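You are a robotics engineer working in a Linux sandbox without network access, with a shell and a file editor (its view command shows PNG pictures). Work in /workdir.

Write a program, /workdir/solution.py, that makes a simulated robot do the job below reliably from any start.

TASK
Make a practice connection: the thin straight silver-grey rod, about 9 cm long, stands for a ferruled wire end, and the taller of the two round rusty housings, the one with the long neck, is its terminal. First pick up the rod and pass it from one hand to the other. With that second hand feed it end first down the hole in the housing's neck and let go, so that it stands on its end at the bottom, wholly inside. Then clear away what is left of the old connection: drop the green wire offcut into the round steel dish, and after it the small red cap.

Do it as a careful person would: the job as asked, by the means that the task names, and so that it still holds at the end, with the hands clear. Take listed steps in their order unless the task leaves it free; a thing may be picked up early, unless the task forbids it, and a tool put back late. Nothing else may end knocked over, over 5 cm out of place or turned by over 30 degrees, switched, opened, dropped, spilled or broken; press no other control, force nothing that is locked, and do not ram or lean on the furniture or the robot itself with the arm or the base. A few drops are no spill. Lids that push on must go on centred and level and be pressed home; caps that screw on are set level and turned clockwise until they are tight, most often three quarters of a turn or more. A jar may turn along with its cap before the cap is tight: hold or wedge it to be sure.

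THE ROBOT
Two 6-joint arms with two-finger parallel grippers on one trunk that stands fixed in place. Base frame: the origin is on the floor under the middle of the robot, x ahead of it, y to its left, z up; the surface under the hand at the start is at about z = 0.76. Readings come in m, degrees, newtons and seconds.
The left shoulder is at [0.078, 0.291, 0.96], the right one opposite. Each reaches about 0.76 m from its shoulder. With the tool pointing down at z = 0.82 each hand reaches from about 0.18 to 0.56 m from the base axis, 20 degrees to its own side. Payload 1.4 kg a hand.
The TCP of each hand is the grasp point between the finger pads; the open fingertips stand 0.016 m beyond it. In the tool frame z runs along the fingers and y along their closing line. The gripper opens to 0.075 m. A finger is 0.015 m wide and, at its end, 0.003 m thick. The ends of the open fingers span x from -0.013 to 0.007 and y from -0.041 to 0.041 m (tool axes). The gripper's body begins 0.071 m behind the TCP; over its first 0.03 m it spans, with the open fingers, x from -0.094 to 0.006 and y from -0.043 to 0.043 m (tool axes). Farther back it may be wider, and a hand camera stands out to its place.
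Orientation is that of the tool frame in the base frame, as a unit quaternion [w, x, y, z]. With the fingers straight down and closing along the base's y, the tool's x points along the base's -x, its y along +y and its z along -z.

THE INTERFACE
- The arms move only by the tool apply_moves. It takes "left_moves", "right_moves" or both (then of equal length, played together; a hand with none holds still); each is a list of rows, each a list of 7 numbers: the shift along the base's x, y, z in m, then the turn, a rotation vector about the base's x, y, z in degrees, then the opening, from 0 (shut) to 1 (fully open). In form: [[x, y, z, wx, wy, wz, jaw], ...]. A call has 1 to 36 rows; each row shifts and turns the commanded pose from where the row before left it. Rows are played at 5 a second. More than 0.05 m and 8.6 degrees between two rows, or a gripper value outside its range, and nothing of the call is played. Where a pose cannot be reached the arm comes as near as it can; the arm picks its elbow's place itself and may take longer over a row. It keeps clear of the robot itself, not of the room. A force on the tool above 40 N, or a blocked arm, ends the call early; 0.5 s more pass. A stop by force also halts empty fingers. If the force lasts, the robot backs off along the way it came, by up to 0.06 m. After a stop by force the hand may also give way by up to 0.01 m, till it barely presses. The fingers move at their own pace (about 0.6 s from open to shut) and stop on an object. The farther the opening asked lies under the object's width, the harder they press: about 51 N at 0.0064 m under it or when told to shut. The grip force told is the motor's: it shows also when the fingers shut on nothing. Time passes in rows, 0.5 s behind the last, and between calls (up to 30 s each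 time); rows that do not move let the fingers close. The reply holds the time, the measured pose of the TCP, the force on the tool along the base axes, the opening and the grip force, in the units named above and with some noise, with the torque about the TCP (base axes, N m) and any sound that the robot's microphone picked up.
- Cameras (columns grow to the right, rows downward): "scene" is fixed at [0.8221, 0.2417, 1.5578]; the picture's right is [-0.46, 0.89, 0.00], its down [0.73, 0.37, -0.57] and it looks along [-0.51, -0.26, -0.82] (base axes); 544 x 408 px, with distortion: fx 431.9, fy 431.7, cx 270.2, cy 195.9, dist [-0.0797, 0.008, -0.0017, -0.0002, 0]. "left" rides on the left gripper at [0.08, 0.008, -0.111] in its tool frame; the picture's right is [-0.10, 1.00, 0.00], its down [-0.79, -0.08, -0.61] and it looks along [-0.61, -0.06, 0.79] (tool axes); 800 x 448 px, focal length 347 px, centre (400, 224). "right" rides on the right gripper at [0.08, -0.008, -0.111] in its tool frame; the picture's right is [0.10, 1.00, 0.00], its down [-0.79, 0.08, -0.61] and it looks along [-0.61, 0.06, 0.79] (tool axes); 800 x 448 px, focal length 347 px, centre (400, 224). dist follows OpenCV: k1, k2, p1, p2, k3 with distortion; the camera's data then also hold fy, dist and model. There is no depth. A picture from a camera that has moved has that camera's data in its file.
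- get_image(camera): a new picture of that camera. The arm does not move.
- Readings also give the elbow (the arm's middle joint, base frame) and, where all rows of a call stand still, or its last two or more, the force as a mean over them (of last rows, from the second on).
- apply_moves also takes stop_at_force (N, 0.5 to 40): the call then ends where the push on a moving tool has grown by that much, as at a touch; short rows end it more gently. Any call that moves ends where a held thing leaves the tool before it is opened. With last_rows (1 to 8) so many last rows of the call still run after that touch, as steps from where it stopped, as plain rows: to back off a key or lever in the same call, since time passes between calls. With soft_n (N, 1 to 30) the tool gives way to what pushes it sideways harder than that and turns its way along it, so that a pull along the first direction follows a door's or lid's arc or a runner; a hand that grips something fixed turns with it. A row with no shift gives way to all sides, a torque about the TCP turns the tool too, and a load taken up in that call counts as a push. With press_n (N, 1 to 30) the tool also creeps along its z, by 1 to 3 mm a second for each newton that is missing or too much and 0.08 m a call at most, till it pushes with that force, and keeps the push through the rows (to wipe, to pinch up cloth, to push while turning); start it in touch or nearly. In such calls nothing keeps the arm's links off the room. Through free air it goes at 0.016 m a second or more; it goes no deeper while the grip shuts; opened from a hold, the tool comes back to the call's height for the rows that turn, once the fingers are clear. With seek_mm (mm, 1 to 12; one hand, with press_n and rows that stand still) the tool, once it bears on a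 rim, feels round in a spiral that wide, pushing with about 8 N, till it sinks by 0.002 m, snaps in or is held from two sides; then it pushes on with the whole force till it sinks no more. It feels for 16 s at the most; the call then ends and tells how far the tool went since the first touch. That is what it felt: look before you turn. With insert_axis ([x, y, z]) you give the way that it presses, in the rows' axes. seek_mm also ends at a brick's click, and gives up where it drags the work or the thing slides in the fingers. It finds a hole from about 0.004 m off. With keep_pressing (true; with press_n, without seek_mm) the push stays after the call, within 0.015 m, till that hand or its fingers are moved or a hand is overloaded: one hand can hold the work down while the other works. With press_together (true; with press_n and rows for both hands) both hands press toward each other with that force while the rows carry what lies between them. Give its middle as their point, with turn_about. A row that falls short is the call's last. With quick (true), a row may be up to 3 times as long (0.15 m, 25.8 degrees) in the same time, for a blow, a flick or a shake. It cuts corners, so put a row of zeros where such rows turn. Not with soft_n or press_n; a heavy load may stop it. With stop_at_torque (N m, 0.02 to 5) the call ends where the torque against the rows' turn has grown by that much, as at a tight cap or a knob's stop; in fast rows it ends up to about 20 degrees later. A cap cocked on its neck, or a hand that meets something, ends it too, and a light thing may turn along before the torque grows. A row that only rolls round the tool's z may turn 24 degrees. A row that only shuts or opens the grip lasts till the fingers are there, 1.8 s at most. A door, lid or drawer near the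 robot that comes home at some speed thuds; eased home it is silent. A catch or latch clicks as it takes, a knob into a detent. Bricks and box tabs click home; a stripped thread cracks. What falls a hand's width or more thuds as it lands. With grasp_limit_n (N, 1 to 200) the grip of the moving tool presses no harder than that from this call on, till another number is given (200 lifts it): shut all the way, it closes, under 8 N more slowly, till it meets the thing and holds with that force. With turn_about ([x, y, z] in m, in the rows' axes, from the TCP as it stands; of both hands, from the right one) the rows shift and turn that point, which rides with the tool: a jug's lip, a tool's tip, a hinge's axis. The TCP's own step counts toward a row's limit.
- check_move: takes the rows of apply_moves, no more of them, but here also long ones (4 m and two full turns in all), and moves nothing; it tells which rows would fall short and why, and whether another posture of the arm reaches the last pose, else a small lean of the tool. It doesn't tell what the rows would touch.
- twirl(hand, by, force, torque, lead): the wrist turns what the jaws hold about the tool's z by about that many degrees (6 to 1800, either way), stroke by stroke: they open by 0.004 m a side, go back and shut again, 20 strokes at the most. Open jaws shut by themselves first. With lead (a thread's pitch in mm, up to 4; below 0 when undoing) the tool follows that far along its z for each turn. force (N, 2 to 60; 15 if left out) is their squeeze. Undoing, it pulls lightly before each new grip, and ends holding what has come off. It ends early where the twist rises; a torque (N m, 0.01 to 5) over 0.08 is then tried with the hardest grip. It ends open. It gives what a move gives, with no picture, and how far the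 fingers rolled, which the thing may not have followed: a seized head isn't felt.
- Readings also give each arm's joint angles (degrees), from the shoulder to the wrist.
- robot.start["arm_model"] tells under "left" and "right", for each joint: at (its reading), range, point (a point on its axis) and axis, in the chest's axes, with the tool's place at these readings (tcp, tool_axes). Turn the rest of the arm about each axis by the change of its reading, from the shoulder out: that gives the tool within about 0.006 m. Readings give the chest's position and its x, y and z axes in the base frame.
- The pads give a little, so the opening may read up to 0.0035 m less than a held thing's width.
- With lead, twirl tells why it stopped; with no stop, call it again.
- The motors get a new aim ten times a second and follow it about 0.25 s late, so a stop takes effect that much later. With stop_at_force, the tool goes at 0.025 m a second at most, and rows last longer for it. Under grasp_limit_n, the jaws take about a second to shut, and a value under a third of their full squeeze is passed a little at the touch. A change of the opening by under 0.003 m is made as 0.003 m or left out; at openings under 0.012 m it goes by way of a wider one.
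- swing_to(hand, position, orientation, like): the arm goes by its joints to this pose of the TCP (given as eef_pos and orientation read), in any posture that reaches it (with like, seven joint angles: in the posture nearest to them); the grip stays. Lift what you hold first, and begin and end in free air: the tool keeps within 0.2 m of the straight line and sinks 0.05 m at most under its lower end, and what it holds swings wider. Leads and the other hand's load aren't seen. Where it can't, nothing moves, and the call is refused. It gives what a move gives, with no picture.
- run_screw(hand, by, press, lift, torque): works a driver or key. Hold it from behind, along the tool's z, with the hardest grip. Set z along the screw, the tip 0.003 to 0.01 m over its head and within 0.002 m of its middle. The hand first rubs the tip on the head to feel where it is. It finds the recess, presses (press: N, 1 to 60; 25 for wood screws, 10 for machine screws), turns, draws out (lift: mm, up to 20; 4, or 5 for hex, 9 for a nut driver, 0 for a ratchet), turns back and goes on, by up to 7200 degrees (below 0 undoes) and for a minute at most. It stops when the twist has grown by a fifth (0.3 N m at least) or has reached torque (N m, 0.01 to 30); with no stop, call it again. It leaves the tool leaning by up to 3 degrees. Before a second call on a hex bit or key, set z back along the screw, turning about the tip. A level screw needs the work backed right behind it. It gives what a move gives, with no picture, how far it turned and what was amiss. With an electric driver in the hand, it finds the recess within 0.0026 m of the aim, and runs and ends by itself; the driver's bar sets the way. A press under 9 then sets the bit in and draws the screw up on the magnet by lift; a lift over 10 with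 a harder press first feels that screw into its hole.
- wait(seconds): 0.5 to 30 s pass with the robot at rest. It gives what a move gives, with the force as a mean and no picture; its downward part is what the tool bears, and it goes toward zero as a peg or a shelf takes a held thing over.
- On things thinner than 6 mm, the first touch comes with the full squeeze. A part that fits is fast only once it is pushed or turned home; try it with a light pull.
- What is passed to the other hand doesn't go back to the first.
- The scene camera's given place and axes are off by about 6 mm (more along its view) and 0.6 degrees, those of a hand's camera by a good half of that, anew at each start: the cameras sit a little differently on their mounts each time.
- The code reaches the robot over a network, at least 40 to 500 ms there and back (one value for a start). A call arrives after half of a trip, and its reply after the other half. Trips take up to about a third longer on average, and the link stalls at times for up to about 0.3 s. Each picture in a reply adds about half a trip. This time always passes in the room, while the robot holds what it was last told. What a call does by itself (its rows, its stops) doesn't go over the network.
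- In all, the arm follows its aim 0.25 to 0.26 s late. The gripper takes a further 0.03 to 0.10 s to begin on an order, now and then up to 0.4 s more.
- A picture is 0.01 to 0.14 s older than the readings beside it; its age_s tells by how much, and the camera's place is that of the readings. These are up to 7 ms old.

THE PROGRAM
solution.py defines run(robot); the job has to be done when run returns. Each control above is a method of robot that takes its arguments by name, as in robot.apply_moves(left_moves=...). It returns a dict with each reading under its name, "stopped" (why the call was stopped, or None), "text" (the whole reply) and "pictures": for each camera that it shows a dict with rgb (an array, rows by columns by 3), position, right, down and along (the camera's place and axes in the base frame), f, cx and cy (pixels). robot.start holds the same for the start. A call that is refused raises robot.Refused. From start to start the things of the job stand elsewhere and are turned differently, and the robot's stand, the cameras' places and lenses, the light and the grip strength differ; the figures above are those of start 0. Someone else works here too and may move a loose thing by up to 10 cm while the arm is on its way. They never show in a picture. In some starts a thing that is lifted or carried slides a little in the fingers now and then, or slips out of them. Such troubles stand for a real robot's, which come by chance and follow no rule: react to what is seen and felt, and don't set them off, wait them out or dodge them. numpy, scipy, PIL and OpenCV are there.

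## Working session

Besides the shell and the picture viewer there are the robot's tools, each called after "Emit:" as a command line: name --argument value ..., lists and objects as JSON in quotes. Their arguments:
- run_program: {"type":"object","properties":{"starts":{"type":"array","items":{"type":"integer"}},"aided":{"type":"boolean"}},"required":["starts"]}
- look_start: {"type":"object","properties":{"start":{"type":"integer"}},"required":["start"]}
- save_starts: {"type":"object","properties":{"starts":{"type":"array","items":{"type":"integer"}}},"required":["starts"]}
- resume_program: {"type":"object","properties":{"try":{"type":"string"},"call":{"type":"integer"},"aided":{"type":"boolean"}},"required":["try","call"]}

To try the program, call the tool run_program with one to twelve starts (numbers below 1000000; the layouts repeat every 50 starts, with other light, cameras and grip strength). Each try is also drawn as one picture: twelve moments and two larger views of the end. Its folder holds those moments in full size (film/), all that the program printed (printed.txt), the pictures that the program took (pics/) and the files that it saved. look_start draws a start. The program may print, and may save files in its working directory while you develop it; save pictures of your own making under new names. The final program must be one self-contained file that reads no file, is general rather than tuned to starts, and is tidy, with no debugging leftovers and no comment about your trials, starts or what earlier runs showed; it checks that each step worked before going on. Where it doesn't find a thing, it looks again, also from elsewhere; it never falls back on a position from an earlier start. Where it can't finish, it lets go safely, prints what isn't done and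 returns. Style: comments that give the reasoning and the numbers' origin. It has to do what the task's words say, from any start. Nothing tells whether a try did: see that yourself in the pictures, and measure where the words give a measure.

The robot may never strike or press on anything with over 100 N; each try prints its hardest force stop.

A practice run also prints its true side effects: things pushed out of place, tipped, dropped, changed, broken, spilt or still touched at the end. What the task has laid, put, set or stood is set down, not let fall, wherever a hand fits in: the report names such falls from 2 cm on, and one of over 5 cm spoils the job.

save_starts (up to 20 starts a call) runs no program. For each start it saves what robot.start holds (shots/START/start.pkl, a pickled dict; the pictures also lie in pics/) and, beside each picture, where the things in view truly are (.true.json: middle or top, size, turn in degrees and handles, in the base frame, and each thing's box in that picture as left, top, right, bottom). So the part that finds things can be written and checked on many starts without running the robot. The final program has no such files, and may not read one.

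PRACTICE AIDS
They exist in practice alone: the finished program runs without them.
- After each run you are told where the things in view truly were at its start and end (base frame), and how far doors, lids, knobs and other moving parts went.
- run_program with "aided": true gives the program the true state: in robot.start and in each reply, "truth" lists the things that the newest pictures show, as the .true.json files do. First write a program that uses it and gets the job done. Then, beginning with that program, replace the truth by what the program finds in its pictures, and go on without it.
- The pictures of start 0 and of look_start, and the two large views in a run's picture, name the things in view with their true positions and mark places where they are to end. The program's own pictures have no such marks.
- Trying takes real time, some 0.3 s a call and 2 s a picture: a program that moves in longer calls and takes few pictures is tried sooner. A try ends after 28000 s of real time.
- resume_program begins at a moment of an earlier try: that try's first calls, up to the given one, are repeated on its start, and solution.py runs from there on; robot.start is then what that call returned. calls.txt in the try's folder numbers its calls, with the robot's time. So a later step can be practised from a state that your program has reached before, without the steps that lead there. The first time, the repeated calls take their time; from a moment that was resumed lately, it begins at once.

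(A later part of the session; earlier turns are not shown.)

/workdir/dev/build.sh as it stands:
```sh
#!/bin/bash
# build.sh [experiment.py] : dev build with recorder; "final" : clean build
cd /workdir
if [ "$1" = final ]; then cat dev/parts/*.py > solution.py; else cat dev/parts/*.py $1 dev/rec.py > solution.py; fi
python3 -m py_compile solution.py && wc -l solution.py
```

```bash
cd /workdir/dev; cat parts/60_plan.py parts/50_room.py
```

```text
# ---------------------------------------------------------------- planning

# How each thing is found, and how much of it will do from close by; then the fingertips' height
# over the bench, how much deeper the soft arm is sent so that they surely get there, and the
# squeeze in N: all there is for steel, and little for the thin cap.
Kind = namedtuple("Kind", "name find least_seen radius tip_height press force")
ROD = Kind("rod", find_rod, 0.04, ROD_RADIUS, 0, 0.008, 200)
WIRE = Kind("green wire", find_wire, 0.035, WIRE_RADIUS, 0, 0.008, 20)
CAP = Kind("red cap", find_cap, 0.022, CAP_RADIUS, 0.004, 0, 6)
# A way to take a thing, with the points of the thing as they will lie in the tool.
Grasp = namedtuple("Grasp", "cost hand pose opening load")

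# The hand's camera, and the middle of what it sees past the fingers (tool axes).
CAMERA, SIGHT = np.array([0.08, 0, -0.111]), np.array([-np.sin(17 * DEG), 0, np.cos(17 * DEG)])
# The height from which the hand goes straight down on a thing.
HOVER = 0.04
# The jaws' openings for going round the rod's end, and for letting go inside the neck.
TAKING_OPENING, RELEASE_OPENING = 0.026, 0.009
# So much of the rod lies between the second hand's pads; the rest can go down the hole.
OVERLAP = 0.016


def other_hand(hand):
    return HANDS[hand == "left"]


def crowding(gap, least, wanted):
    """The cost of having less room than wanted; under the least it is ruled out."""
    return np.where(gap < least, np.inf, 4 * np.maximum(1 - gap / wanted, 0) ** 2)


def cheapest(cost, more):
    """The lowest total and its index, where more(indices) gives costs that are slow to work out."""
    order = np.argsort(cost)[:min(np.isfinite(cost).sum(), 9000)]
    best = np.inf, 0
    for first in range(0, len(order), 150):
        batch = order[first:first + 150]
        if cost[batch[0]] >= best[0]:
            break
        total = cost[batch] + more(batch)
        best = min(best, (total.min(), batch[total.argmin()]))
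    return best


def rod_frame(end, far_end):
    """A frame at one end of a rod that lies between the pads, with z along it (tool axes)."""
    way = far_end - end
    return make_pose(turn([0, np.arctan2(way[0], way[2]), 0]), end)


def rod_in_second_hand(angle):
    """The rod's points as it leaves the pads by their front corner, at an angle to the fingers."""
    way = np.array([np.sin(angle), 0, np.cos(angle)])
    return np.array([0.0045, 0, 0.0155]) + np.outer(np.linspace(0, ROD_LENGTH, 17) - OVERLAP, way)


def longer_end_last(rods):
    """The rods' points, in tool axes, from the end nearer the pads to the one that sticks out."""
    reach = np.linalg.norm(rods[..., [0, -1], :] - PINCH, axis=-1)
    return np.where((reach[..., 0] > reach[..., 1])[..., None, None], rods[..., ::-1, :], rods)


def from_above(sights):
    return 8 * (1 + sights[:, 2])


def down_the_bore(sights):
    """Steep enough to reach the rod, 3 cm down, and slanted enough to have the wall behind it."""
    return ((np.arccos(-sights[:, 2]) - 13 * DEG) / (4 * DEG)) ** 2


def cost_for_passing(rods):
    """About 5 cm should stick out, best on the camera's side, and not back toward the hand."""
    x, _, z = (longer_end_last(rods)[:, -1] - PINCH).T
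    return ((np.hypot(x, z) - 0.053) / 0.012) ** 2 + (np.minimum(z, 0) / 0.012) ** 2 + 0.5 * (x < 0)


def cost_for_feeding(rods):
    """All but a centimetre should stick out, on the camera's side and well ahead of the fingers.

    Failing that, it is taken by its middle, to be laid down more handily.
    """
    x, _, z = (longer_end_last(rods)[:, -1] - PINCH).T
    length, angle = np.hypot(x, z), np.arctan2(x, z)
    cost = ((length - 0.073) / 0.003) ** 2 + ((angle - 55 * DEG) / (8 * DEG)) ** 2
    return np.where(cost < 4.5, cost, 10 + cost_for_carrying(rods))


def cost_for_carrying(things):
    """A thing held by its middle does not tip."""
    return np.sum((things[:, things.shape[1] // 2] - PINCH) ** 2, -1) / 0.018 ** 2


class Planner:
    """Picks poses out of grids of candidates, by how well they are reached and how free they are.

    Each drawback is scaled so that a tolerable one costs about 1, and a bar is infinite.
    """

    def __init__(self, rig, room):
        self.rig, self.room = rig, room
        # What each hand holds, as balls in its axes.
        self.load = {hand: np.zeros((0, 4)) for hand in HANDS}

    def balls(self, hand):
        return np.vstack([hand_balls(self.rig.gap(hand)), self.load[hand]])

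    def as_obstacle(self, hand):
        """A hand with its load and its forearm, as balls in the room."""
        balls, tool = self.balls(hand), self.rig.tool(hand)
        # The robot itself halts an arm some centimetres short of the other gripper's body.
        balls[balls[:, 3] > 0.02, 3] += 0.02
        return np.vstack([np.column_stack([to_base(tool, balls[:, :3]), balls[:, 3]]),
                          as_balls(self.rig.arms[hand].forearm(tool[None])[0], FOREARM_RADIUS)])

    def strain(self, hand, poses):
        """The cost of nearing the joints' limits, and a little for reaching out or rolling far."""
        arm = self.rig.arms[hand]
        q, margin = arm.reach(poses)
        cost = crowding(margin, 2 * DEG, 14 * DEG) + 0.3 * q[..., 1] ** 2 + 0.1 * q[..., 5] ** 2
        for dead_end in arm.dead_ends:
            cost += 10 * np.exp(-np.sum((q - dead_end) ** 2, -1) / (20 * DEG) ** 2)
        return cost

    def access(self, hand, place):
        """The cost of having the fingertips at a place."""
        out, tilt = place - self.rig.arms[hand].base, degrees(0, 50, 10)
        poses = pose_with(tool_axes(np.arctan2(out[1], out[0]), tilt), PINCH, place)
        return np.min(self.strain(hand, poses) + (tilt / (25 * DEG)) ** 2)

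    def free_air(self, poses, balls, others=()):
        """The clearance from the things, the other balls and the bench."""
        return np.minimum(self.room.clearance(poses, balls, others), lowest(poses, balls) - BENCH_Z)

    def room_cost(self, poses, balls, least, wanted):
        """What cheapest needs to rate the clearance of balls from the things."""
        return lambda i: crowding(self.room.clearance(poses[i], balls), least, wanted)

    def leeway(self, hand, poses):
        """The clearance of a hand with its load and forearm from everything, as things stand."""
        others = self.as_obstacle(other_hand(hand))
        forearms = self.rig.arms[hand].forearm(poses)[:, :, None]
        gaps = np.linalg.norm(forearms - others[:, :3], axis=-1) - others[:, 3] - FOREARM_RADIUS
        return np.minimum(self.free_air(poses, self.balls(hand), others), gaps.min((1, 2)))

    def route(self, hand, goal):
        """The most direct path that keeps 3 cm clear, or as much as its ends allow; or None."""
        arm, start = self.rig.arms[hand], self.rig.tool(hand)
        ends = np.array([start, goal])
        at_ends, (q, margins) = self.leeway(hand, ends), arm.reach(ends)
        # First swinging out to the hand's own side, lifting at the shoulder and folding the
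        # elbow; where none of these will do, any way round.
        out, lift, fold = grid(degrees(0, 30, 15), np.radians([0, 3, 6, 10, 15, 22, 30]),
                               degrees(0, 20, 10))
        usual = np.pad(np.column_stack([-out, -lift - fold, fold]), ((0, 0), (0, 3)))
        unusual = np.random.default_rng(0).normal(0, np.radians([12, 15, 20, 25, 20, 25]), (300, 6))
        best = -np.inf, None
        for detour in np.vstack([usual[np.argsort(out + lift + fold)],
                                 unusual[np.argsort(abs(unusual).sum(1))]]):
            path = self.rig.joint_path(hand, start, goal, detour)
            if arm.reach(path)[1].min() < min(0, *margins) - 0.5 * DEG:
                continue
            away = np.linalg.norm(path[:, None, :3, 3] - ends[:, :3, 3], axis=-1)
            needed = np.minimum((at_ends - 0.2 * abs(at_ends) + 0.2 * away).min(1), 0.03)
            spare = (self.leeway(hand, path) - needed).min()
            if spare >= 0:
                return path
            if spare > best[0]:
                best = spare, path
        # Half of the clearance will do where there is no more.
        if best[0] > -0.015:
            return best[1]
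        arm.dead_ends.extend(q)
        return None

    def vantage(self, hand, target, sight_cost, nearest, like, tried):
        """A pose from which the hand's camera sees a point; sight_cost rates the line of sight.

        The arm stands much as in the pose like, and looks otherwise than from the places tried.
        """
        heading, tilt, side, aside, distance = grid(
            degrees(-165, 180, 15), degrees(-30, 100, 10), degrees(-45, 45, 15),
            degrees(-24, 24, 12), (nearest, nearest + 0.05))
        axes, arm = tool_axes(heading, tilt, side), self.rig.arms[hand]
        # The picture is wide, so the point need not be in its middle column.
        ways = unit(SIGHT + np.outer(np.tan(aside), [0, 1, 0]))
        poses = pose_with(axes, CAMERA + distance[:, None] * ways, target)
        eyes = to_base(poses, [CAMERA])[:, 0]
        sights = unit(target - eyes)
        cost = self.strain(hand, poses) + sight_cost(sights) + 8 * (distance - nearest)
        cost += 6 * aside ** 2 + 0.4 * np.sum((arm.reach(poses)[0] - arm.reach(like)[0]) ** 2, -1)
        # Unless it shows the bench, the picture cannot be registered.
        cost += 4 * np.maximum(sights[:, 2] + 0.6, 0)
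        for eye in tried:
            cost += 6 * np.exp(-np.sum((sights - unit(target - eye)) ** 2, -1) / (20 * DEG) ** 2)
        others = self.as_obstacle(other_hand(hand))

        def room_to_look(i):
            # The line of sight has to be free too, but needs less room than the hand.
            line = eyes[i, None] + np.arange(0.05, nearest - 0.04, 0.015)[:, None] * sights[i, None]
            return crowding(np.minimum(self.leeway(hand, poses[i]),
                                       self.room.distance(line, others).min(1) + 0.01), 0.015, 0.04)

        total, i = cheapest(cost, room_to_look)
        if not np.isfinite(total):
            raise Setback(f"the {hand} hand finds no place to look from")
        return poses[i]

    def grasp(self, hand, kind, points, grip_cost):
        """The best way to take a thing off the bench; grip_cost rates its place in the fingers."""
        grasps = []
        # Pads that meet a thin thing askew turn it as they close, and need a wider opening.
        for askew in degrees(0, 50, 10) if len(points) > 1 else (0,):
            if len(points) > 1:
                index, flip, sign, tilt, side = grid(np.arange(1, 16), (0, np.pi), (-1, 1),
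                                                     degrees(-30, 42, 3), degrees(-3, 3, 3))
                way = points[np.minimum(index + 2, 16)] - points[np.maximum(index - 2, 0)]
                heading = np.arctan2(way[:, 1], way[:, 0]) + flip + sign * askew
            else:
                index, sign, heading, tilt, side = grid((0,), (1,), degrees(-170, 180, 10),
                                                        degrees(-24, 42, 3), degrees(-3, 3, 3))
            opening = (2 * kind.radius + 0.018 * np.sin(askew)) / np.cos(askew) + 0.02
            poses = pose_with(tool_axes(heading, tilt, side), PINCH, points[index])
            poses[:, 2, 3] += BENCH_Z + kind.tip_height - lowest(poses, hand_balls(2 * kind.radius))
            spots = points[index][:, None]
            turned = spots + (points - spots) @ turn(np.outer(-sign * askew, UP))
            loads = (turned - poses[:, None, :3, 3]) @ poses[:, :3, :3]
            # The edge of a tilted finger is a ramp, and rides over a thing that it meets askew.
            cost = (self.strain(hand, poses) + self.strain(hand, shifted(poses, HOVER * UP)) / 2
                    + grip_cost(loads) + (tilt / (25 * DEG)) ** 2 + (side / (3 * DEG)) ** 2
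                    + (askew / (25 * DEG)) ** 2 * (1 + (tilt / (7 * DEG)) ** 2))
            total, i = cheapest(cost, self.room_cost(poses, hand_balls(opening), 0.003, 0.02))
            grasps.append(Grasp(total, hand, poses[i], opening, loads[i]))
        return min(grasps, key=lambda grasp: grasp.cost)

    def meeting(self, giver, wanted):
        """Where the giver should hold the rod so that the other hand can take it as wanted."""
        taker, rod = other_hand(giver), self.load[giver][:, :3]
        from_giver = np.linalg.inv(rod_frame(rod[-1], rod[0]))
        from_taker = np.linalg.inv(rod_frame(wanted[0], wanted[-1]))
        rolls = turns_about(UP, degrees(0, 345, 15))
        places = np.column_stack(grid(np.arange(0.34, 0.5, 0.035), np.arange(-0.15, 0.16, 0.05),
                                      (0.83, 0.87, 0.92)))
        # Should the rod slip, it had best fall a short way, on open bench that the taker reaches.
        below = places * [1, 1, 0] + BENCH_Z * UP
        open_bench = np.minimum(self.room.distance(below), (below[:, 0] - BENCH_EDGE) / 2)
        far_out = np.linalg.norm((below - self.rig.arms[taker].base)[:, :2], axis=1) - 0.42
        place_cost = (8 * (places[:, 2] - 0.83) + 3 * np.maximum(1 - open_bench / 0.08, 0) ** 2
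                      + 12 * np.maximum(far_out, 0))
        place, azimuth, slope = grid(range(len(places)), degrees(0, 330, 30), degrees(90, 165, 15))
        frames = make_pose(tool_axes(azimuth, np.pi - slope), places[place])[:, None] @ rolls
        poses = {giver: frames @ from_giver, taker: frames @ from_taker}
        costs = {hand: self._passing_strain(hand, poses[hand]) for hand in HANDS}
        # Each hand has its own roll about the rod; their nearness depends only on the difference.
        apart = self._apart(from_giver, rolls @ from_taker)
        between = apart[(np.arange(len(rolls)) - np.arange(len(rolls))[:, None]) % len(rolls)]
        cost = (place_cost[place, None, None] + between
                + costs[giver][:, :, None] + costs[taker][:, None, :])

        def room_for_both(indices):
            n, i, j = np.unravel_index(indices, cost.shape)
            gaps = np.minimum(self.free_air(poses[giver][n, i], self.balls(giver)),
                              self.free_air(poses[taker][n, j], hand_balls(TAKING_OPENING)))
            return crowding(gaps, 0.015, 0.04)

        total, index = cheapest(cost.ravel(), room_for_both)
        n, i, j = np.unravel_index(index, cost.shape)
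        return total, poses[giver][n, i]

    def _passing_strain(self, hand, poses):
        """The calibration holds best with the fingers pointing down."""
        return self.strain(hand, poses) + 1.5 * (1 + poses[..., 2, 2]) ** 2

    @staticmethod
    def _apart(pose, poses):
        """The cost of two hands' nearness; the fingers may come closer than the bodies."""
        balls = hand_balls(TAKING_OPENING)
        radii = np.where(balls[:, 3] > 0, balls[:, 3] + 0.01, 0)
        between = to_base(poses, balls[:, :3])[:, :, None] - to_base(pose, balls[:, :3])
        gaps = np.linalg.norm(between, axis=-1) - radii - radii[:, None]
        return crowding(gaps.min((1, 2)), 0.008, 0.025)

    def taking(self, taker, wanted):
        """The pose in which a hand's pads lie round the end of the rod that the other holds."""
        rod, holder = self.load[other_hand(taker)][:, :3], self.rig.tool(other_hand(taker))
        roll, swing = grid(degrees(0, 355, 5), degrees(-6, 6, 3))
        poses = (holder @ rod_frame(rod[-1], rod[0]) @ turns_about(UP, roll)
                 @ turns_about([0, 1, 0], swing) @ np.linalg.inv(rod_frame(wanted[0], wanted[-1])))
        cost = (self._passing_strain(taker, poses) + self._apart(holder, poses)
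                + (swing / (6 * DEG)) ** 2
                + crowding(self.free_air(poses, hand_balls(TAKING_OPENING)), 0.012, 0.04))
        return cost.min(), poses[cost.argmin()]

    def insertion(self, hand, rod):
        """Cost and poses for the rod's tip just over the hole, and then as deep as it goes."""
        mouth, way = self.room.mouth, rod[-1] - rod[0]
        out = mouth - self.rig.arms[hand].base
        heading, lean, ahead, depth = grid(
            np.arctan2(out[1], out[0]) + degrees(-30, 30, 15), degrees(-9, 9, 3),
            np.arange(-0.006, 0.015, 0.002), np.arange(-0.02, 0.025, 0.002))
        tilt = np.arctan2(way[0], way[2]) + lean
        shift = np.column_stack([ahead * np.cos(heading), ahead * np.sin(heading), -depth])
        deep = pose_with(tool_axes(heading, tilt), PINCH, mouth + shift)
        # Higher up the wrist runs out of bend; a rod that leans a little goes in just as well.
        extra = degrees(0, 20, 5)
        axes = tool_axes(heading[:, None], tilt[:, None] + extra)
        above = pose_with(axes, rod[-1], mouth + 0.015 * UP)
        above_cost = self.strain(hand, above) / 2 + ((lean[:, None] + extra) / (20 * DEG)) ** 2
        above = above[np.arange(len(above)), above_cost.argmin(1)]
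        # The bore goes down to the bench, so this much is left for the rod to fall.
        fall = to_base(deep, rod[-1:])[:, 0, 2] - BENCH_Z
        cost = (np.where(fall < 0.055, 200 * fall, np.inf) + self.strain(hand, deep)
                + above_cost.min(1) + (lean / (8 * DEG)) ** 2)
        balls = np.vstack([hand_balls(RELEASE_OPENING), as_balls(rod, ROD_RADIUS)])
        bodies = balls[balls[:, 3] > 0.01]
        in_neck = self.room_cost(deep, balls, 0.004, 0.009)
        total, i = cheapest(
            cost, lambda i: in_neck(i) + crowding(self.free_air(deep[i], bodies), 0.005, 0.02))
        return total, above[i], deep[i]

    def lowering(self, hand, places, rolls, opening, avoid):
        """Cost and pose for the load's lowest point at one of the places, away from some points.

        The hand faces away from its shoulder, turned by one of the rolls.
        """
        load, out = self.load[hand], places - self.rig.arms[hand].base
        place, roll, tilt = grid(np.arange(len(places)), rolls, degrees(-30, 50, 10))
        heading = np.arctan2(out[place, 1], out[place, 0]) + roll
        poses = pose_with(tool_axes(heading, tilt), load[:, :3].mean(0), places[place])
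        poses[:, 2, 3] += places[place, 2] - lowest(poses, load)
        rise = np.maximum(places[place, 2] - lowest(poses, hand_balls(opening)), 0)
        poses[:, 2, 3] += rise
        points = to_base(poses, load[:, :3])
        cost = (self.strain(hand, poses) + self.strain(hand, shifted(poses, HOVER * UP)) / 2
                + 100 * (points[..., 2].max(1) - places[place, 2]) + (tilt / (30 * DEG)) ** 2
                + 30 * np.linalg.norm(places[place] - places.mean(0), axis=1))
        if len(avoid):
            gaps = np.linalg.norm((points[:, :, None] - avoid)[..., :2], axis=-1) - 2 * load[:, 3:]
            cost += 2 * crowding(gaps.min((1, 2)), -np.inf, 0.022)
        balls = np.vstack([hand_balls(opening), load])
        total, i = cheapest(cost, self.room_cost(poses, balls, 0, 0.004))
        return total, poses[i]


# ---------------------------------------------------------------- what is in the way

def hand_balls(opening):
    """Balls (x, y, z, radius) in tool axes that outline the hand, from pictures of it.

    A finger is a wedge: straight in front, and sloping away at 45 degrees behind.
    """
    back = [[0.0155, -0.004, 0.003], [-0.002, -0.02, 0.005], [-0.01, -0.029, 0.007],
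            [-0.03, -0.05, 0.014], [-0.042, -0.07, 0.019], [-0.055, -0.094, 0.024]]
    depths, edges, thicknesses = np.array(back)[::-1].T
    balls = []
    for z in np.append(np.arange(0.0155, -0.02, -0.005), [-0.03, -0.042, -0.055]):
        edge, y = np.interp(z, depths, edges), opening / 2 + np.interp(z, depths, thicknesses)
        for x in np.linspace(0.007, edge, 2 - int(edge / 0.024)):
            balls += [[x, -y, z, 0], [x, y, z, 0]]
    balls += [[x, y, -0.08, 0.024] for x in (-0.078, -0.045, -0.012) for y in (-0.03, 0, 0.03)]
    # Motor, wrist, the camera and its bracket.
    return np.array(balls + [[-0.044, 0, -0.115, 0.04], [-0.044, 0, -0.166, 0.075],
                             [0.085, 0, -0.118, 0.03], [0.03, 0, -0.13, 0.025]])


def as_balls(points, radius):
    return np.column_stack([points, np.full(len(points), radius)])


def lowest(poses, balls):
    return (to_base(poses, balls[:, :3])[..., 2] - balls[:, 3]).min(-1)


class Room:
    """The things on the bench, as upright tubes: x, y, inner and outer radius, top."""

    def __init__(self, views):
        self.mouth, self.dish = find_mouth(views), find_dish(views)
        if self.mouth is None or self.dish is None:
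            raise Setback("the tall housing or the dish is not to be seen")
        # The rusty stand behind the housing overhangs the bench, so it is not found as clutter.
        # Triangulated, its nearest corner lies 13.5 cm beyond the mouth and 20 cm to the left.
        self.corner = self.mouth + [0.135, 0.2, 0]
        caps = [cap[0] for cap in map(find_cap, views) if cap is not None]
        self.cap = np.median(caps, axis=0) if caps else None
        # What has a shape of its own here may be moved, so it must not stay among the clutter.
        pillars = find_clutter(views)
        for place, reach in ((self.mouth, 0.095), (self.dish, 0.1), (self.cap, 0.035)):
            if place is not None:
                pillars = pillars[np.linalg.norm((pillars - place)[:, :2], axis=1) > reach]
        self.clutter = np.array([[x, y, -1, 0.008, top] for x, y, top in pillars
                                 if self.before_stand(x, y) > -0.01]).reshape(-1, 5)

    def before_stand(self, x, y):
        """The distance from a wedge that takes in the stand, whose front recedes by 1 in 4."""
        return self.corner[0] + abs(y - self.corner[1]) / 4 - x

    def refresh(self, view):
        """Take note of what has been moved, by 10 cm at most."""
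        self.sees_mouth(view)
        self.sees_dish(view)
        if self.cap is not None:
            cap = find_cap(view, around(self.cap, 0.13))
            self.cap = self.cap if cap is None else cap[0]

    def sees_mouth(self, view):
        mouth = find_mouth([view], around(self.mouth, 0.15))
        self.mouth = self.mouth if mouth is None else mouth
        return mouth is not None

    def sees_dish(self, view):
        dish = find_dish([view], around(self.dish, 0.2))
        self.dish = self.dish if dish is None else dish
        return dish is not None

    def tubes(self):
        # The housing's neck, ribs and flange; the dish's wall, and its floor with the nuts on it.
        tubes = [[*self.mouth[:2], HOLE_RADIUS, NECK_RADIUS, MOUTH_Z],
                 [*self.mouth[:2], HOLE_RADIUS, 0.05, 0.825],
                 [*self.mouth[:2], HOLE_RADIUS, FLANGE_RADIUS, 0.803],
                 [*self.dish[:2], 0.06, DISH_RADIUS + 0.001, DISH_RIM_Z],
                 [*self.dish[:2], -1, 0.06, DISH_FLOOR_Z + NUT_HEIGHT]]
        if self.cap is not None:
            tubes.append([*self.cap[:2], -1, CAP_RADIUS + 0.002, BENCH_Z + CAP_HEIGHT])
        return np.vstack([tubes, self.clutter])

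    def distance(self, points, others=()):
        """From points to the nearest thing on the bench, the robot's body, or other balls.

        It is negative inside a thing. The bench itself does not count.
        """
        # Nothing matters that leaves 6 cm round the largest of a hand's balls.
        far = 0.14
        x, y, z = np.moveaxis(points, -1, 0)
        nearest = np.minimum(np.minimum(x - BODY_X, self.before_stand(x, y)), far)
        tubes = self.tubes()
        off = np.maximum(tubes[:, :2] - (x.max(), y.max()), (x.min(), y.min()) - tubes[:, :2])
        for cx, cy, inner, outer, top in tubes[off.max(1) < tubes[:, 3] + far]:
            near = (abs(x - cx) < outer + far) & (abs(y - cy) < outer + far) & (z < top + far)
            out = np.hypot(x[near] - cx, y[near] - cy)
            beside, above = np.maximum(inner - out, out - outer), z[near] - top
            outside = np.hypot(np.maximum(beside, 0), np.maximum(above, 0))
            gap = np.where(outside > 0, outside, np.maximum(beside, above))
            nearest[near] = np.minimum(nearest[near], gap)
        for cx, cy, cz, radius in others:
            gap = np.sqrt((x - cx) ** 2 + (y - cy) ** 2 + (z - cz) ** 2) - radius
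            nearest = np.minimum(nearest, gap)
        return nearest

    def clearance(self, poses, balls, others=()):
        points = to_base(poses, balls[:, :3]).astype(np.float32)
        return (self.distance(points, others) - balls[:, 3]).min(-1)
```

```bash
cd /workdir; dev/build.sh dev/inject.py
```

```text
1947 solution.py
```

Emit:
run_program --starts '[38,31,24,23,3,12,17,27,20,9]' --aided true

```text
start 38: the program ran to its end; ended at 488 s after 248 calls; force stops 0; side effects: none; picture: runs/016_start38/film.png
truly, at the start (base frame, m): welding rod stub middle [0.491, -0.137, 0.762], turned -54.0 degrees; green wire offcut middle [0.566, 0.181, 0.762], turned -85.0 degrees; steel parts dish middle [0.353, 0.072, 0.781], turned -21.0 degrees; red thread cap middle [0.39, -0.075, 0.768], turned -31.0 degrees; nut middle [0.308, 0.068, 0.778], turned -21.0 degrees; nut middle [0.372, 0.065, 0.778], turned -21.0 degrees; slatted gate leaf middle [0.364, -0.691, 1.186], turned to 0.0 degrees (shut 0.0, open 170.0); lattice gate middle [0.476, -0.636, 1.183], turned to 0.0 degrees (shut 32.0, open -35.0); tall bearing housing middle [0.56, 0.0, 0.819], turned -90.0 degrees; swarf crumb middle [0.615, -0.509, 0.762], turned 10.0 degrees; rusty wire offcut middle [0.611, -0.535, 0.761], turned -112.0 degrees
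truly, at the end (base frame, m): tall housing bush top [0.56, 0.0, 0.76], turned -115.0 degrees; green wire offcut middle [0.374, 0.11, 0.776], turned -106.0 degrees; steel parts dish middle [0.353, 0.072, 0.781], turned -21.0 degrees; red thread cap middle [0.332, 0.078, 0.782], turned -41.0 degrees; nut middle [0.308, 0.068, 0.778], turned -21.0 degrees; nut middle [0.372, 0.065, 0.778], turned -21.0 degrees; lattice gate middle [0.476, -0.636, 1.183], turned to 0.0 degrees (shut 32.0, open -35.0); slatted gate leaf middle [0.364, -0.691, 1.186], turned to 0.0 degrees (shut 0.0, open 170.0); short bearing housing middle [0.605, 0.411, 0.794], turned -43.0 degrees; yellow cold chisel middle [0.621, -0.185, 0.771], turned 62.0 degrees
truly, parts that move: slatted gate leaf turns from 0 (shut) to 170 (open) degrees: 0 at the start, 0 to 0 on the way, 0 at the end; lattice gate turns from 32 (shut) to -35 (open) degrees: 0 at the start, 0 to 0 on the way, 0 at the end
Setback: INJECTED slip of giver at [ 0.488 -0.136  0.793].
Setback: INJECTED slip of second at [ 0.45  -0.059  0.91 ].
Setback: the rod lies where it cannot be taken.
Setback: the rod sat badly for feeding.
Setback: INJECTED slip of wire at [0.363 0.109 0.89 ].
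Setback: INJECTED slip of cap at [0.348 0.042 0.864].
Done.
[real s 491 pictures 56 ]

start 31: the program ran to its end; ended at 1108 s after 410 calls; force stops 0; side effects: none; picture: runs/016_start31/film.png
truly, at the start (base frame, m): welding rod stub middle [0.426, -0.188, 0.762], turned -86.0 degrees; green wire offcut middle [0.531, 0.204, 0.762], turned 127.0 degrees; steel parts dish middle [0.373, 0.152, 0.781], turned -91.0 degrees; red thread cap middle [0.443, -0.035, 0.768], turned -15.0 degrees; nut middle [0.353, 0.192, 0.778], turned -91.0 degrees; nut middle [0.373, 0.132, 0.778], turned -91.0 degrees; tall bearing housing middle [0.56, 0.05, 0.819], turned -90.0 degrees; yellow cold chisel middle [0.621, -0.135, 0.771], turned 62.0 degrees
truly, at the end (base frame, m): welding rod stub middle [0.371, 0.045, 0.762], turned 98.0 degrees; tall housing bush top [0.56, 0.05, 0.76], turned -115.0 degrees; green wire offcut middle [0.531, 0.204, 0.762], turned 127.0 degrees; steel parts dish middle [0.373, 0.152, 0.781], turned -91.0 degrees; red thread cap middle [0.443, -0.035, 0.768], turned -15.0 degrees; nut middle [0.353, 0.192, 0.778], turned -91.0 degrees; nut middle [0.373, 0.132, 0.778], turned -91.0 degrees; slatted gate leaf middle [0.364, -0.641, 1.186], turned to 0.0 degrees (shut 0.0, open 170.0); lattice gate middle [0.476, -0.586, 1.183], turned to 0.0 degrees (shut 32.0, open -35.0); swarf crumb middle [0.615, -0.459, 0.762], turned 10.0 degrees; rusty wire offcut middle [0.611, -0.485, 0.761], turned -112.0 degrees
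truly, parts that move: slatted gate leaf turns from 0 (shut) to 170 (open) degrees: 0 at the start, 0 to 0 on the way, 0 at the end; lattice gate turns from 32 (shut) to -35 (open) degrees: 0 at the start, 0 to 0 on the way, 0 at the end
Setback: INJECTED slip of giver at [ 0.378 -0.046  0.856].
Setback: the rod is not to be seen.
Setback: the rod is not to be seen.
Setback: the rod is not to be seen.
Setback: the rod is not to be seen.
Setback: the rod is not to be seen.
Setback: the rod is not to be seen.
Setback: the rod is not to be seen.
Setback: the rod lies where it cannot be taken.
Setback: the rod is not to be seen.
Setback: the rod is not to be seen.
Setback: the rod is no longer where it was seen.
Not done: passing the rod and standing it in the housing; dropping the green wire into the dish; dropping the red cap into the dish.
[real s 1036 pictures 130 ]

start 24: the program ran to its end; ended at 614 s after 248 calls; force stops 0; side effects: none; picture: runs/016_start24/film.png
truly, at the start (base frame, m): welding rod stub middle [0.409, -0.079, 0.762], turned -133.0 degrees; tall housing bush top [0.56, 0.05, 0.76], turned -115.0 degrees; green wire offcut middle [0.637, 0.241, 0.762], turned -96.0 degrees; steel parts dish middle [0.39, 0.207, 0.781], turned 172.0 degrees; red thread cap middle [0.419, -0.01, 0.768], turned -171.0 degrees; nut middle [0.37, 0.21, 0.778], turned 172.0 degrees; nut middle [0.432, 0.221, 0.778], turned 172.0 degrees; slatted gate leaf middle [0.364, -0.641, 1.186], turned to 0.0 degrees (shut 0.0, open 170.0); lattice gate middle [0.477, -0.586, 1.183], turned to 0.0 degrees (shut 32.0, open -35.0); tall bearing housing middle [0.56, 0.05, 0.819], turned -90.0 degrees; swarf crumb middle [0.605, -0.51,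 0.762], turned 60.0 degrees; swarf crumb middle [0.615, -0.459, 0.762], turned 10.0 degrees; rusty wire offcut middle [0.611, -0.485, 0.761], turned -112.0 degrees; rusty wire offcut middle [0.628, -0.514, 0.761], turned -134.0 degrees; steel wire offcut middle [0.646, -0.473, 0.761], turned -167.0 degrees; rusty wire offcut middle [0.658, -0.479, 0.761], turned -146.0 degrees
truly, at the end (base frame, m): tall housing bush top [0.56, 0.05, 0.76], turned -115.0 degrees; green wire offcut middle [0.425, 0.221, 0.776], turned -153.0 degrees; steel parts dish middle [0.39, 0.207, 0.781], turned 172.0 degrees; red thread cap middle [0.385, 0.175, 0.782], turned -107.0 degrees; nut middle [0.37, 0.21, 0.778], turned 172.0 degrees; nut middle [0.432, 0.221, 0.778], turned 172.0 degrees; slatted gate leaf middle [0.364, -0.641, 1.186], turned to 0.0 degrees (shut 0.0, open 170.0); lattice gate middle [0.477, -0.586, 1.183], turned to 0.0 degrees (shut 32.0, open -35.0); short bearing housing middle [0.605, 0.461, 0.794], turned -43.0 degrees; swarf crumb middle [0.615, -0.459, 0.762], turned 10.0 degrees
truly, parts that move: slatted gate leaf turns from 0 (shut) to 170 (open) degrees: 0 at the start, 0 to 0 on the way, 0 at the end; lattice gate turns from 32 (shut) to -35 (open) degrees: 0 at the start, 0 to 0 on the way, 0 at the end
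Setback: the right arm stopped: a pose was out of its reach.
Setback: INJECTED slip of giver at [0.379 0.015 0.838].
Setback: INJECTED slip of second at [0.554 0.045 0.927].
Setback: INJECTED slip of wire at [0.399 0.207 0.829].
Setback: INJECTED slip of cap at [ 0.42  -0.011  0.795].
Done.
[real s 584 pictures 54 ]

start 23: the program ran to its end; ended at 719 s after 326 calls; force stops 0; side effects: none; picture: runs/016_start23/film.png
truly, at the start (base frame, m): welding rod stub middle [0.36, -0.197, 0.762], turned 30.0 degrees; green wire offcut middle [0.618, 0.086, 0.762], turned 68.0 degrees; steel parts dish middle [0.368, 0.048, 0.781], turned -10.0 degrees; red thread cap middle [0.433, -0.158, 0.768], turned -125.0 degrees; nut middle [0.325, 0.035, 0.778], turned -10.0 degrees; nut middle [0.388, 0.045, 0.778], turned -10.0 degrees; tall bearing housing middle [0.56, -0.05, 0.819], turned -90.0 degrees; yellow cold chisel middle [0.621, -0.235, 0.771], turned 62.0 degrees; short bearing housing middle [0.605, 0.361, 0.794], turned -43.0 degrees
truly, at the end (base frame, m): 
truly, parts that move: lattice gate turns from 32 (shut) to -35 (open) degrees: 0 at the start, 0 to 0 on the way, 0 at the end; slatted gate leaf turns from 0 (shut) to 170 (open) degrees: 0 at the start, 0 to 0 on the way, 0 at the end
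Setback: INJECTED slip of giver at [ 0.359 -0.194  0.799].
Setback: INJECTED slip of second at [ 0.488 -0.088  0.969].
Setback: the rod lies where it cannot be taken.
Setback: the rod lies where it cannot be taken.
Setback: the rod lies where it cannot be taken.
Setback: the rod lies where it cannot be taken.
Setback: the rod lies where it cannot be taken.
Setback: the rod lies where it cannot be taken.
Setback: the rod lies where it cannot be taken.
Setback: the rod lies where it cannot be taken.
Setback: the rod lies where it cannot be taken.
Setback: the rod lies where it cannot be taken.
Not done: passing the rod and standing it in the housing; dropping the green wire into the dish; dropping the red cap into the dish.
[real s 727 pictures 96 ]

start 3: the program ran to its end; ended at 1205 s after 432 calls; force stops 0; side effects: none; picture: runs/016_start3/film.png
truly, at the start (base frame, m): welding rod stub middle [0.499, -0.244, 0.762], turned -137.0 degrees; tall housing bush top [0.56, -0.05, 0.76], turned -115.0 degrees; green wire offcut middle [0.565, 0.166, 0.762], turned 109.0 degrees; steel parts dish middle [0.337, 0.08, 0.781], turned 28.0 degrees; red thread cap middle [0.432, -0.116, 0.768], turned -40.0 degrees; nut middle [0.311, 0.043, 0.778], turned 28.0 degrees; nut middle [0.355, 0.089, 0.778], turned 28.0 degrees; slatted gate leaf middle [0.364, -0.741, 1.186], turned to 0.0 degrees (shut 0.0, open 170.0); lattice gate middle [0.476, -0.686, 1.183], turned to 0.0 degrees (shut 32.0, open -35.0); tall bearing housing middle [0.56, -0.05, 0.819], turned -90.0 degrees; swarf crumb middle [0.615, -0.559, 0.762], turned 10.0 degrees; rusty wire offcut middle [0.611, -0.585, 0.761], turned -112.0 degrees
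truly, at the end (base frame, m): welding rod stub middle [0.373, -0.022, 0.762], turned 93.0 degrees; tall housing bush top [0.56, -0.05, 0.76], turned -115.0 degrees; green wire offcut middle [0.565, 0.166, 0.762], turned 109.0 degrees; steel parts dish middle [0.337, 0.08, 0.781], turned 28.0 degrees; red thread cap middle [0.432, -0.116, 0.768], turned -40.0 degrees; nut middle [0.355, 0.089, 0.778], turned 28.0 degrees; nut middle [0.311, 0.043, 0.778], turned 28.0 degrees; short bearing housing middle [0.605, 0.361, 0.794], turned -43.0 degrees; yellow cold chisel middle [0.621, -0.235, 0.771], turned 62.0 degrees; lattice gate middle [0.476, -0.686, 1.183], turned to 0.0 degrees (shut 32.0, open -35.0)
truly, parts that move: slatted gate leaf turns from 0 (shut) to 170 (open) degrees: 0 at the start, 0 to 0 on the way, 0 at the end; lattice gate turns from 32 (shut) to -35 (open) degrees: 0 at the start, 0 to 0 on the way, 0 at the end
Setback: INJECTED slip of giver at [ 0.381 -0.096  0.858].
Setback: the rod is not to be seen.
Setback: the rod is not to be seen.
Setback: the rod is not to be seen.
Setback: the rod is not to be seen.
Setback: the rod is not to be seen.
Setback: the rod is not to be seen.
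Setback: the rod is not to be seen.
Setback: the rod is not to be seen.
Setback: the rod is not to be seen.
Setback: the rod is not to be seen.
Setback: the rod is not to be seen.
Not done: passing the rod and standing it in the housing; dropping the green wire into the dish; dropping the red cap into the dish.
[real s 1064 pictures 137 ]

start 12: the program ran to its end; ended at 596 s after 243 calls; force stops 0; side effects: none; picture: runs/016_start12/film.png
truly, at the start (base frame, m): welding rod stub middle [0.492, -0.216, 0.762], turned 84.0 degrees; green wire offcut middle [0.515, 0.171, 0.762], turned 142.0 degrees; steel parts dish middle [0.366, 0.124, 0.781], turned 79.0 degrees; red thread cap middle [0.399, -0.097, 0.768], turned 129.0 degrees; nut middle [0.37, 0.144, 0.778], turned 79.0 degrees; nut middle [0.378, 0.081, 0.778], turned 79.0 degrees; slatted gate leaf middle [0.364, -0.691, 1.186], turned to 0.0 degrees (shut 0.0, open 170.0); lattice gate middle [0.476, -0.636, 1.183], turned to 0.0 degrees (shut 32.0, open -35.0); tall bearing housing middle [0.56, 0.0, 0.819], turned -90.0 degrees; swarf crumb middle [0.615, -0.509, 0.762], turned 10.0 degrees; rusty wire offcut middle [0.611, -0.535, 0.761], turned -112.0 degrees; rusty wire offcut middle [0.628, -0.564, 0.761], turned -134.0 degrees; short bearing housing middle [0.605, 0.411, 0.794], turned -43.0 degrees; steel wire offcut middle [0.646, -0.523, 0.761], turned -167.0 degrees
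truly, at the end (base frame, m): welding rod stub middle [0.371, 0.016, 0.783], turned -72.0 degrees; tall housing bush top [0.56, 0.0, 0.76], turned -115.0 degrees; green wire offcut middle [0.515, 0.171, 0.762], turned 142.0 degrees; steel parts dish middle [0.366, 0.124, 0.781], turned 79.0 degrees; red thread cap middle [0.399, -0.097, 0.768], turned 129.0 degrees; nut middle [0.37, 0.144, 0.778], turned 79.0 degrees; nut middle [0.378, 0.081, 0.778], turned 79.0 degrees; lattice gate middle [0.476, -0.636, 1.183], turned to 0.0 degrees (shut 32.0, open -35.0); slatted gate leaf middle [0.364, -0.691, 1.186], turned to 0.0 degrees (shut 0.0, open 170.0); short bearing housing middle [0.605, 0.411, 0.794], turned -43.0 degrees; yellow cold chisel middle [0.621, -0.185, 0.771], turned 62.0 degrees
truly, parts that move: slatted gate leaf turns from 0 (shut) to 170 (open) degrees: 0 at the start, 0 to 0 on the way, 0 at the end; lattice gate turns from 32 (shut) to -35 (open) degrees: 0 at the start, 0 to 0 on the way, 0 at the end
Setback: INJECTED slip of giver at [ 0.381 -0.047  0.858].
Setback: the rod has been moved.
Setback: the rod has been moved.
Setback: the rod has been moved.
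Setback: the rod has been moved.
Setback: the rod has been moved.
Setback: the rod has been moved.
Setback: the rod has been moved.
Setback: the rod has been moved.
Setback: the rod has been moved.
Setback: the rod has been moved.
Setback: the rod has been moved.
Not done: passing the rod and standing it in the housing; dropping the green wire into the dish; dropping the red cap into the dish.
[real s 556 pictures 71 ]

start 17: the program ran to its end; ended at 442 s after 198 calls; force stops 0; side effects: none; picture: runs/016_start17/film.png
truly, at the start (base frame, m): welding rod stub middle [0.373, -0.261, 0.762], turned 178.0 degrees; green wire offcut middle [0.555, 0.085, 0.762], turned 69.0 degrees; steel parts dish middle [0.358, -0.041, 0.781], turned 85.0 degrees; red thread cap middle [0.35, -0.16, 0.768], turned -55.0 degrees; nut middle [0.36, -0.021, 0.778], turned 85.0 degrees; nut middle [0.374, -0.083, 0.778], turned 85.0 degrees; tall bearing housing middle [0.56, -0.05, 0.819], turned -90.0 degrees; yellow cold chisel middle [0.621, -0.235, 0.771], turned 62.0 degrees
truly, at the end (base frame, m): tall housing bush top [0.56, -0.05, 0.76], turned -115.0 degrees; green wire offcut middle [0.324, -0.04, 0.776], turned 23.0 degrees; steel parts dish middle [0.358, -0.041, 0.781], turned 85.0 degrees; red thread cap middle [0.312, -0.033, 0.782], turned 51.0 degrees; nut middle [0.374, -0.083, 0.778], turned 85.0 degrees; nut middle [0.36, -0.021, 0.778], turned 85.0 degrees; short bearing housing middle [0.605, 0.361, 0.794], turned -43.0 degrees; yellow cold chisel middle [0.621, -0.235, 0.771], turned 62.0 degrees; lattice gate middle [0.476, -0.686, 1.183], turned to 0.0 degrees (shut 32.0, open -35.0)
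truly, parts that move: lattice gate turns from 32 (shut) to -35 (open) degrees: 0 at the start, 0 to 0 on the way, 0 at the end
Setback: INJECTED slip of giver at [0.436 0.083 0.885].
Setback: INJECTED slip of second at [ 0.56  -0.052  0.936].
Setback: INJECTED slip of wire at [ 0.386 -0.017  0.914].
Setback: INJECTED slip of cap at [ 0.372 -0.088  0.911].
Done.
[real s 447 pictures 48 ]

start 27: the program ran to its end; ended at 421 s after 219 calls; force stops 0; side effects: none; picture: runs/016_start27/film.png
truly, at the start (base frame, m): welding rod stub middle [0.432, -0.204, 0.762], turned -125.0 degrees; green wire offcut middle [0.491, 0.275, 0.762], turned 62.0 degrees; steel parts dish middle [0.317, 0.156, 0.781], turned 0.0 degrees; red thread cap middle [0.372, -0.026, 0.768], turned -93.0 degrees; nut middle [0.277, 0.136, 0.778], turned 0.0 degrees; nut middle [0.337, 0.156, 0.778], turned 0.0 degrees; slatted gate leaf middle [0.364, -0.641, 1.186], turned to 0.0 degrees (shut 0.0, open 170.0); lattice gate middle [0.477, -0.586, 1.183], turned to 0.0 degrees (shut 32.0, open -35.0); tall bearing housing middle [0.56, 0.05, 0.819], turned -90.0 degrees; rusty wire offcut middle [0.611, -0.485, 0.761], turned -112.0 degrees; swarf crumb middle [0.615, -0.459, 0.762], turned 10.0 degrees; rusty wire offcut middle [0.628, -0.514, 0.761], turned -134.0 degrees; steel wire offcut middle [0.646, -0.473, 0.761], turned -167.0 degrees; rusty wire offcut middle [0.658, -0.479, 0.761], turned -146.0 degrees
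truly, at the end (base frame, m): tall housing bush top [0.56, 0.05, 0.76], turned -115.0 degrees; green wire offcut middle [0.299, 0.141, 0.776], turned 10.0 degrees; steel parts dish middle [0.317, 0.156, 0.781], turned 0.0 degrees; red thread cap middle [0.311, 0.186, 0.782], turned -66.0 degrees; nut middle [0.337, 0.156, 0.778], turned 0.0 degrees; nut middle [0.277, 0.136, 0.778], turned 0.0 degrees; slatted gate leaf middle [0.364, -0.641, 1.186], turned to 0.0 degrees (shut 0.0, open 170.0); lattice gate middle [0.477, -0.586, 1.183], turned to 0.0 degrees (shut 32.0, open -35.0); short bearing housing middle [0.605, 0.461, 0.794], turned -43.0 degrees; swarf crumb middle [0.615, -0.459, 0.762], turned 10.0 degrees
truly, parts that move: slatted gate leaf turns from 0 (shut) to 170 (open) degrees: 0 at the start, 0 to 0 on the way, 0 at the end; lattice gate turns from 32 (shut) to -35 (open) degrees: 0 at the start, 0 to 0 on the way, 0 at the end
Setback: INJECTED slip of giver at [ 0.396 -0.107  0.814].
Setback: the right arm stopped: a pose was out of its reach.
Setback: the left arm stopped: a pose was out of its reach.
Setback: INJECTED slip of second at [0.564 0.047 0.843].
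Setback: INJECTED slip of wire at [0.454 0.214 0.84 ].
Done.
[real s 457 pictures 45 ]

start 20: the program ran to its end; ended at 367 s after 177 calls; force stops 0; side effects: none; picture: runs/016_start20/film.png
truly, at the start (base frame, m): welding rod stub middle [0.448, -0.091, 0.762], turned -156.0 degrees; green wire offcut middle [0.529, 0.181, 0.762], turned 157.0 degrees; steel parts dish middle [0.38, 0.13, 0.781], turned -20.0 degrees; red thread cap middle [0.314, -0.048, 0.768], turned 37.0 degrees; nut middle [0.336, 0.125, 0.778], turned -20.0 degrees; nut middle [0.399, 0.123, 0.778], turned -20.0 degrees; tall bearing housing middle [0.56, 0.05, 0.819], turned -90.0 degrees; yellow cold chisel middle [0.621, -0.135, 0.771], turned 62.0 degrees
truly, at the end (base frame, m): tall housing bush top [0.56, 0.05, 0.76], turned -115.0 degrees; green wire offcut middle [0.389, 0.128, 0.776], turned 140.0 degrees; steel parts dish middle [0.38, 0.13, 0.781], turned -20.0 degrees; red thread cap middle [0.365, 0.173, 0.782], turned 24.0 degrees; nut middle [0.336, 0.125, 0.778], turned -20.0 degrees; nut middle [0.399, 0.123, 0.778], turned -20.0 degrees; slatted gate leaf middle [0.364, -0.641, 1.186], turned to 0.0 degrees (shut 0.0, open 170.0); lattice gate middle [0.476, -0.586, 1.183], turned to 0.0 degrees (shut 32.0, open -35.0); swarf crumb middle [0.615, -0.459, 0.762], turned 10.0 degrees
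truly, parts that move: slatted gate leaf turns from 0 (shut) to 170 (open) degrees: 0 at the start, 0 to 0 on the way, 0 at the end; lattice gate turns from 32 (shut) to -35 (open) degrees: 0 at the start, 0 to 0 on the way, 0 at the end
Setback: INJECTED slip of giver at [ 0.383 -0.045  0.836].
Setback: INJECTED slip of second at [0.557 0.053 0.876].
Setback: INJECTED slip of cap at [0.373 0.149 0.867].
Done.
[real s 381 pictures 40 ]

start 9: the program ran to its end; ended at 434 s after 197 calls; force stops 0; side effects: none; picture: runs/016_start9/film.png
truly, at the start (base frame, m): welding rod stub middle [0.448, -0.217, 0.762], turned 26.0 degrees; green wire offcut middle [0.578, 0.186, 0.762], turned -17.0 degrees; steel parts dish middle [0.409, 0.082, 0.781], turned -140.0 degrees; red thread cap middle [0.37, -0.06, 0.768], turned 109.0 degrees; nut middle [0.394, 0.069, 0.778], turned -140.0 degrees; nut middle [0.427, 0.123, 0.778], turned -140.0 degrees; tall bearing housing middle [0.61, -0.05, 0.819], turned -90.0 degrees; yellow cold chisel middle [0.671, -0.235, 0.771], turned 62.0 degrees
truly, at the end (base frame, m): tall housing bush top [0.61, -0.05, 0.76], turned -115.0 degrees; green wire offcut middle [0.416, 0.102, 0.776], turned -109.0 degrees; steel parts dish middle [0.409, 0.082, 0.781], turned -140.0 degrees; red thread cap middle [0.432, 0.05, 0.782], turned 110.0 degrees; nut middle [0.427, 0.123, 0.778], turned -140.0 degrees; nut middle [0.393, 0.069, 0.778], turned -140.0 degrees; short bearing housing middle [0.655, 0.361, 0.794], turned -43.0 degrees
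Setback: INJECTED slip of second at [ 0.609 -0.051  0.89 ].
Setback: INJECTED slip of wire at [0.4   0.079 0.854].
Done.
[real s 446 pictures 48 ]
```

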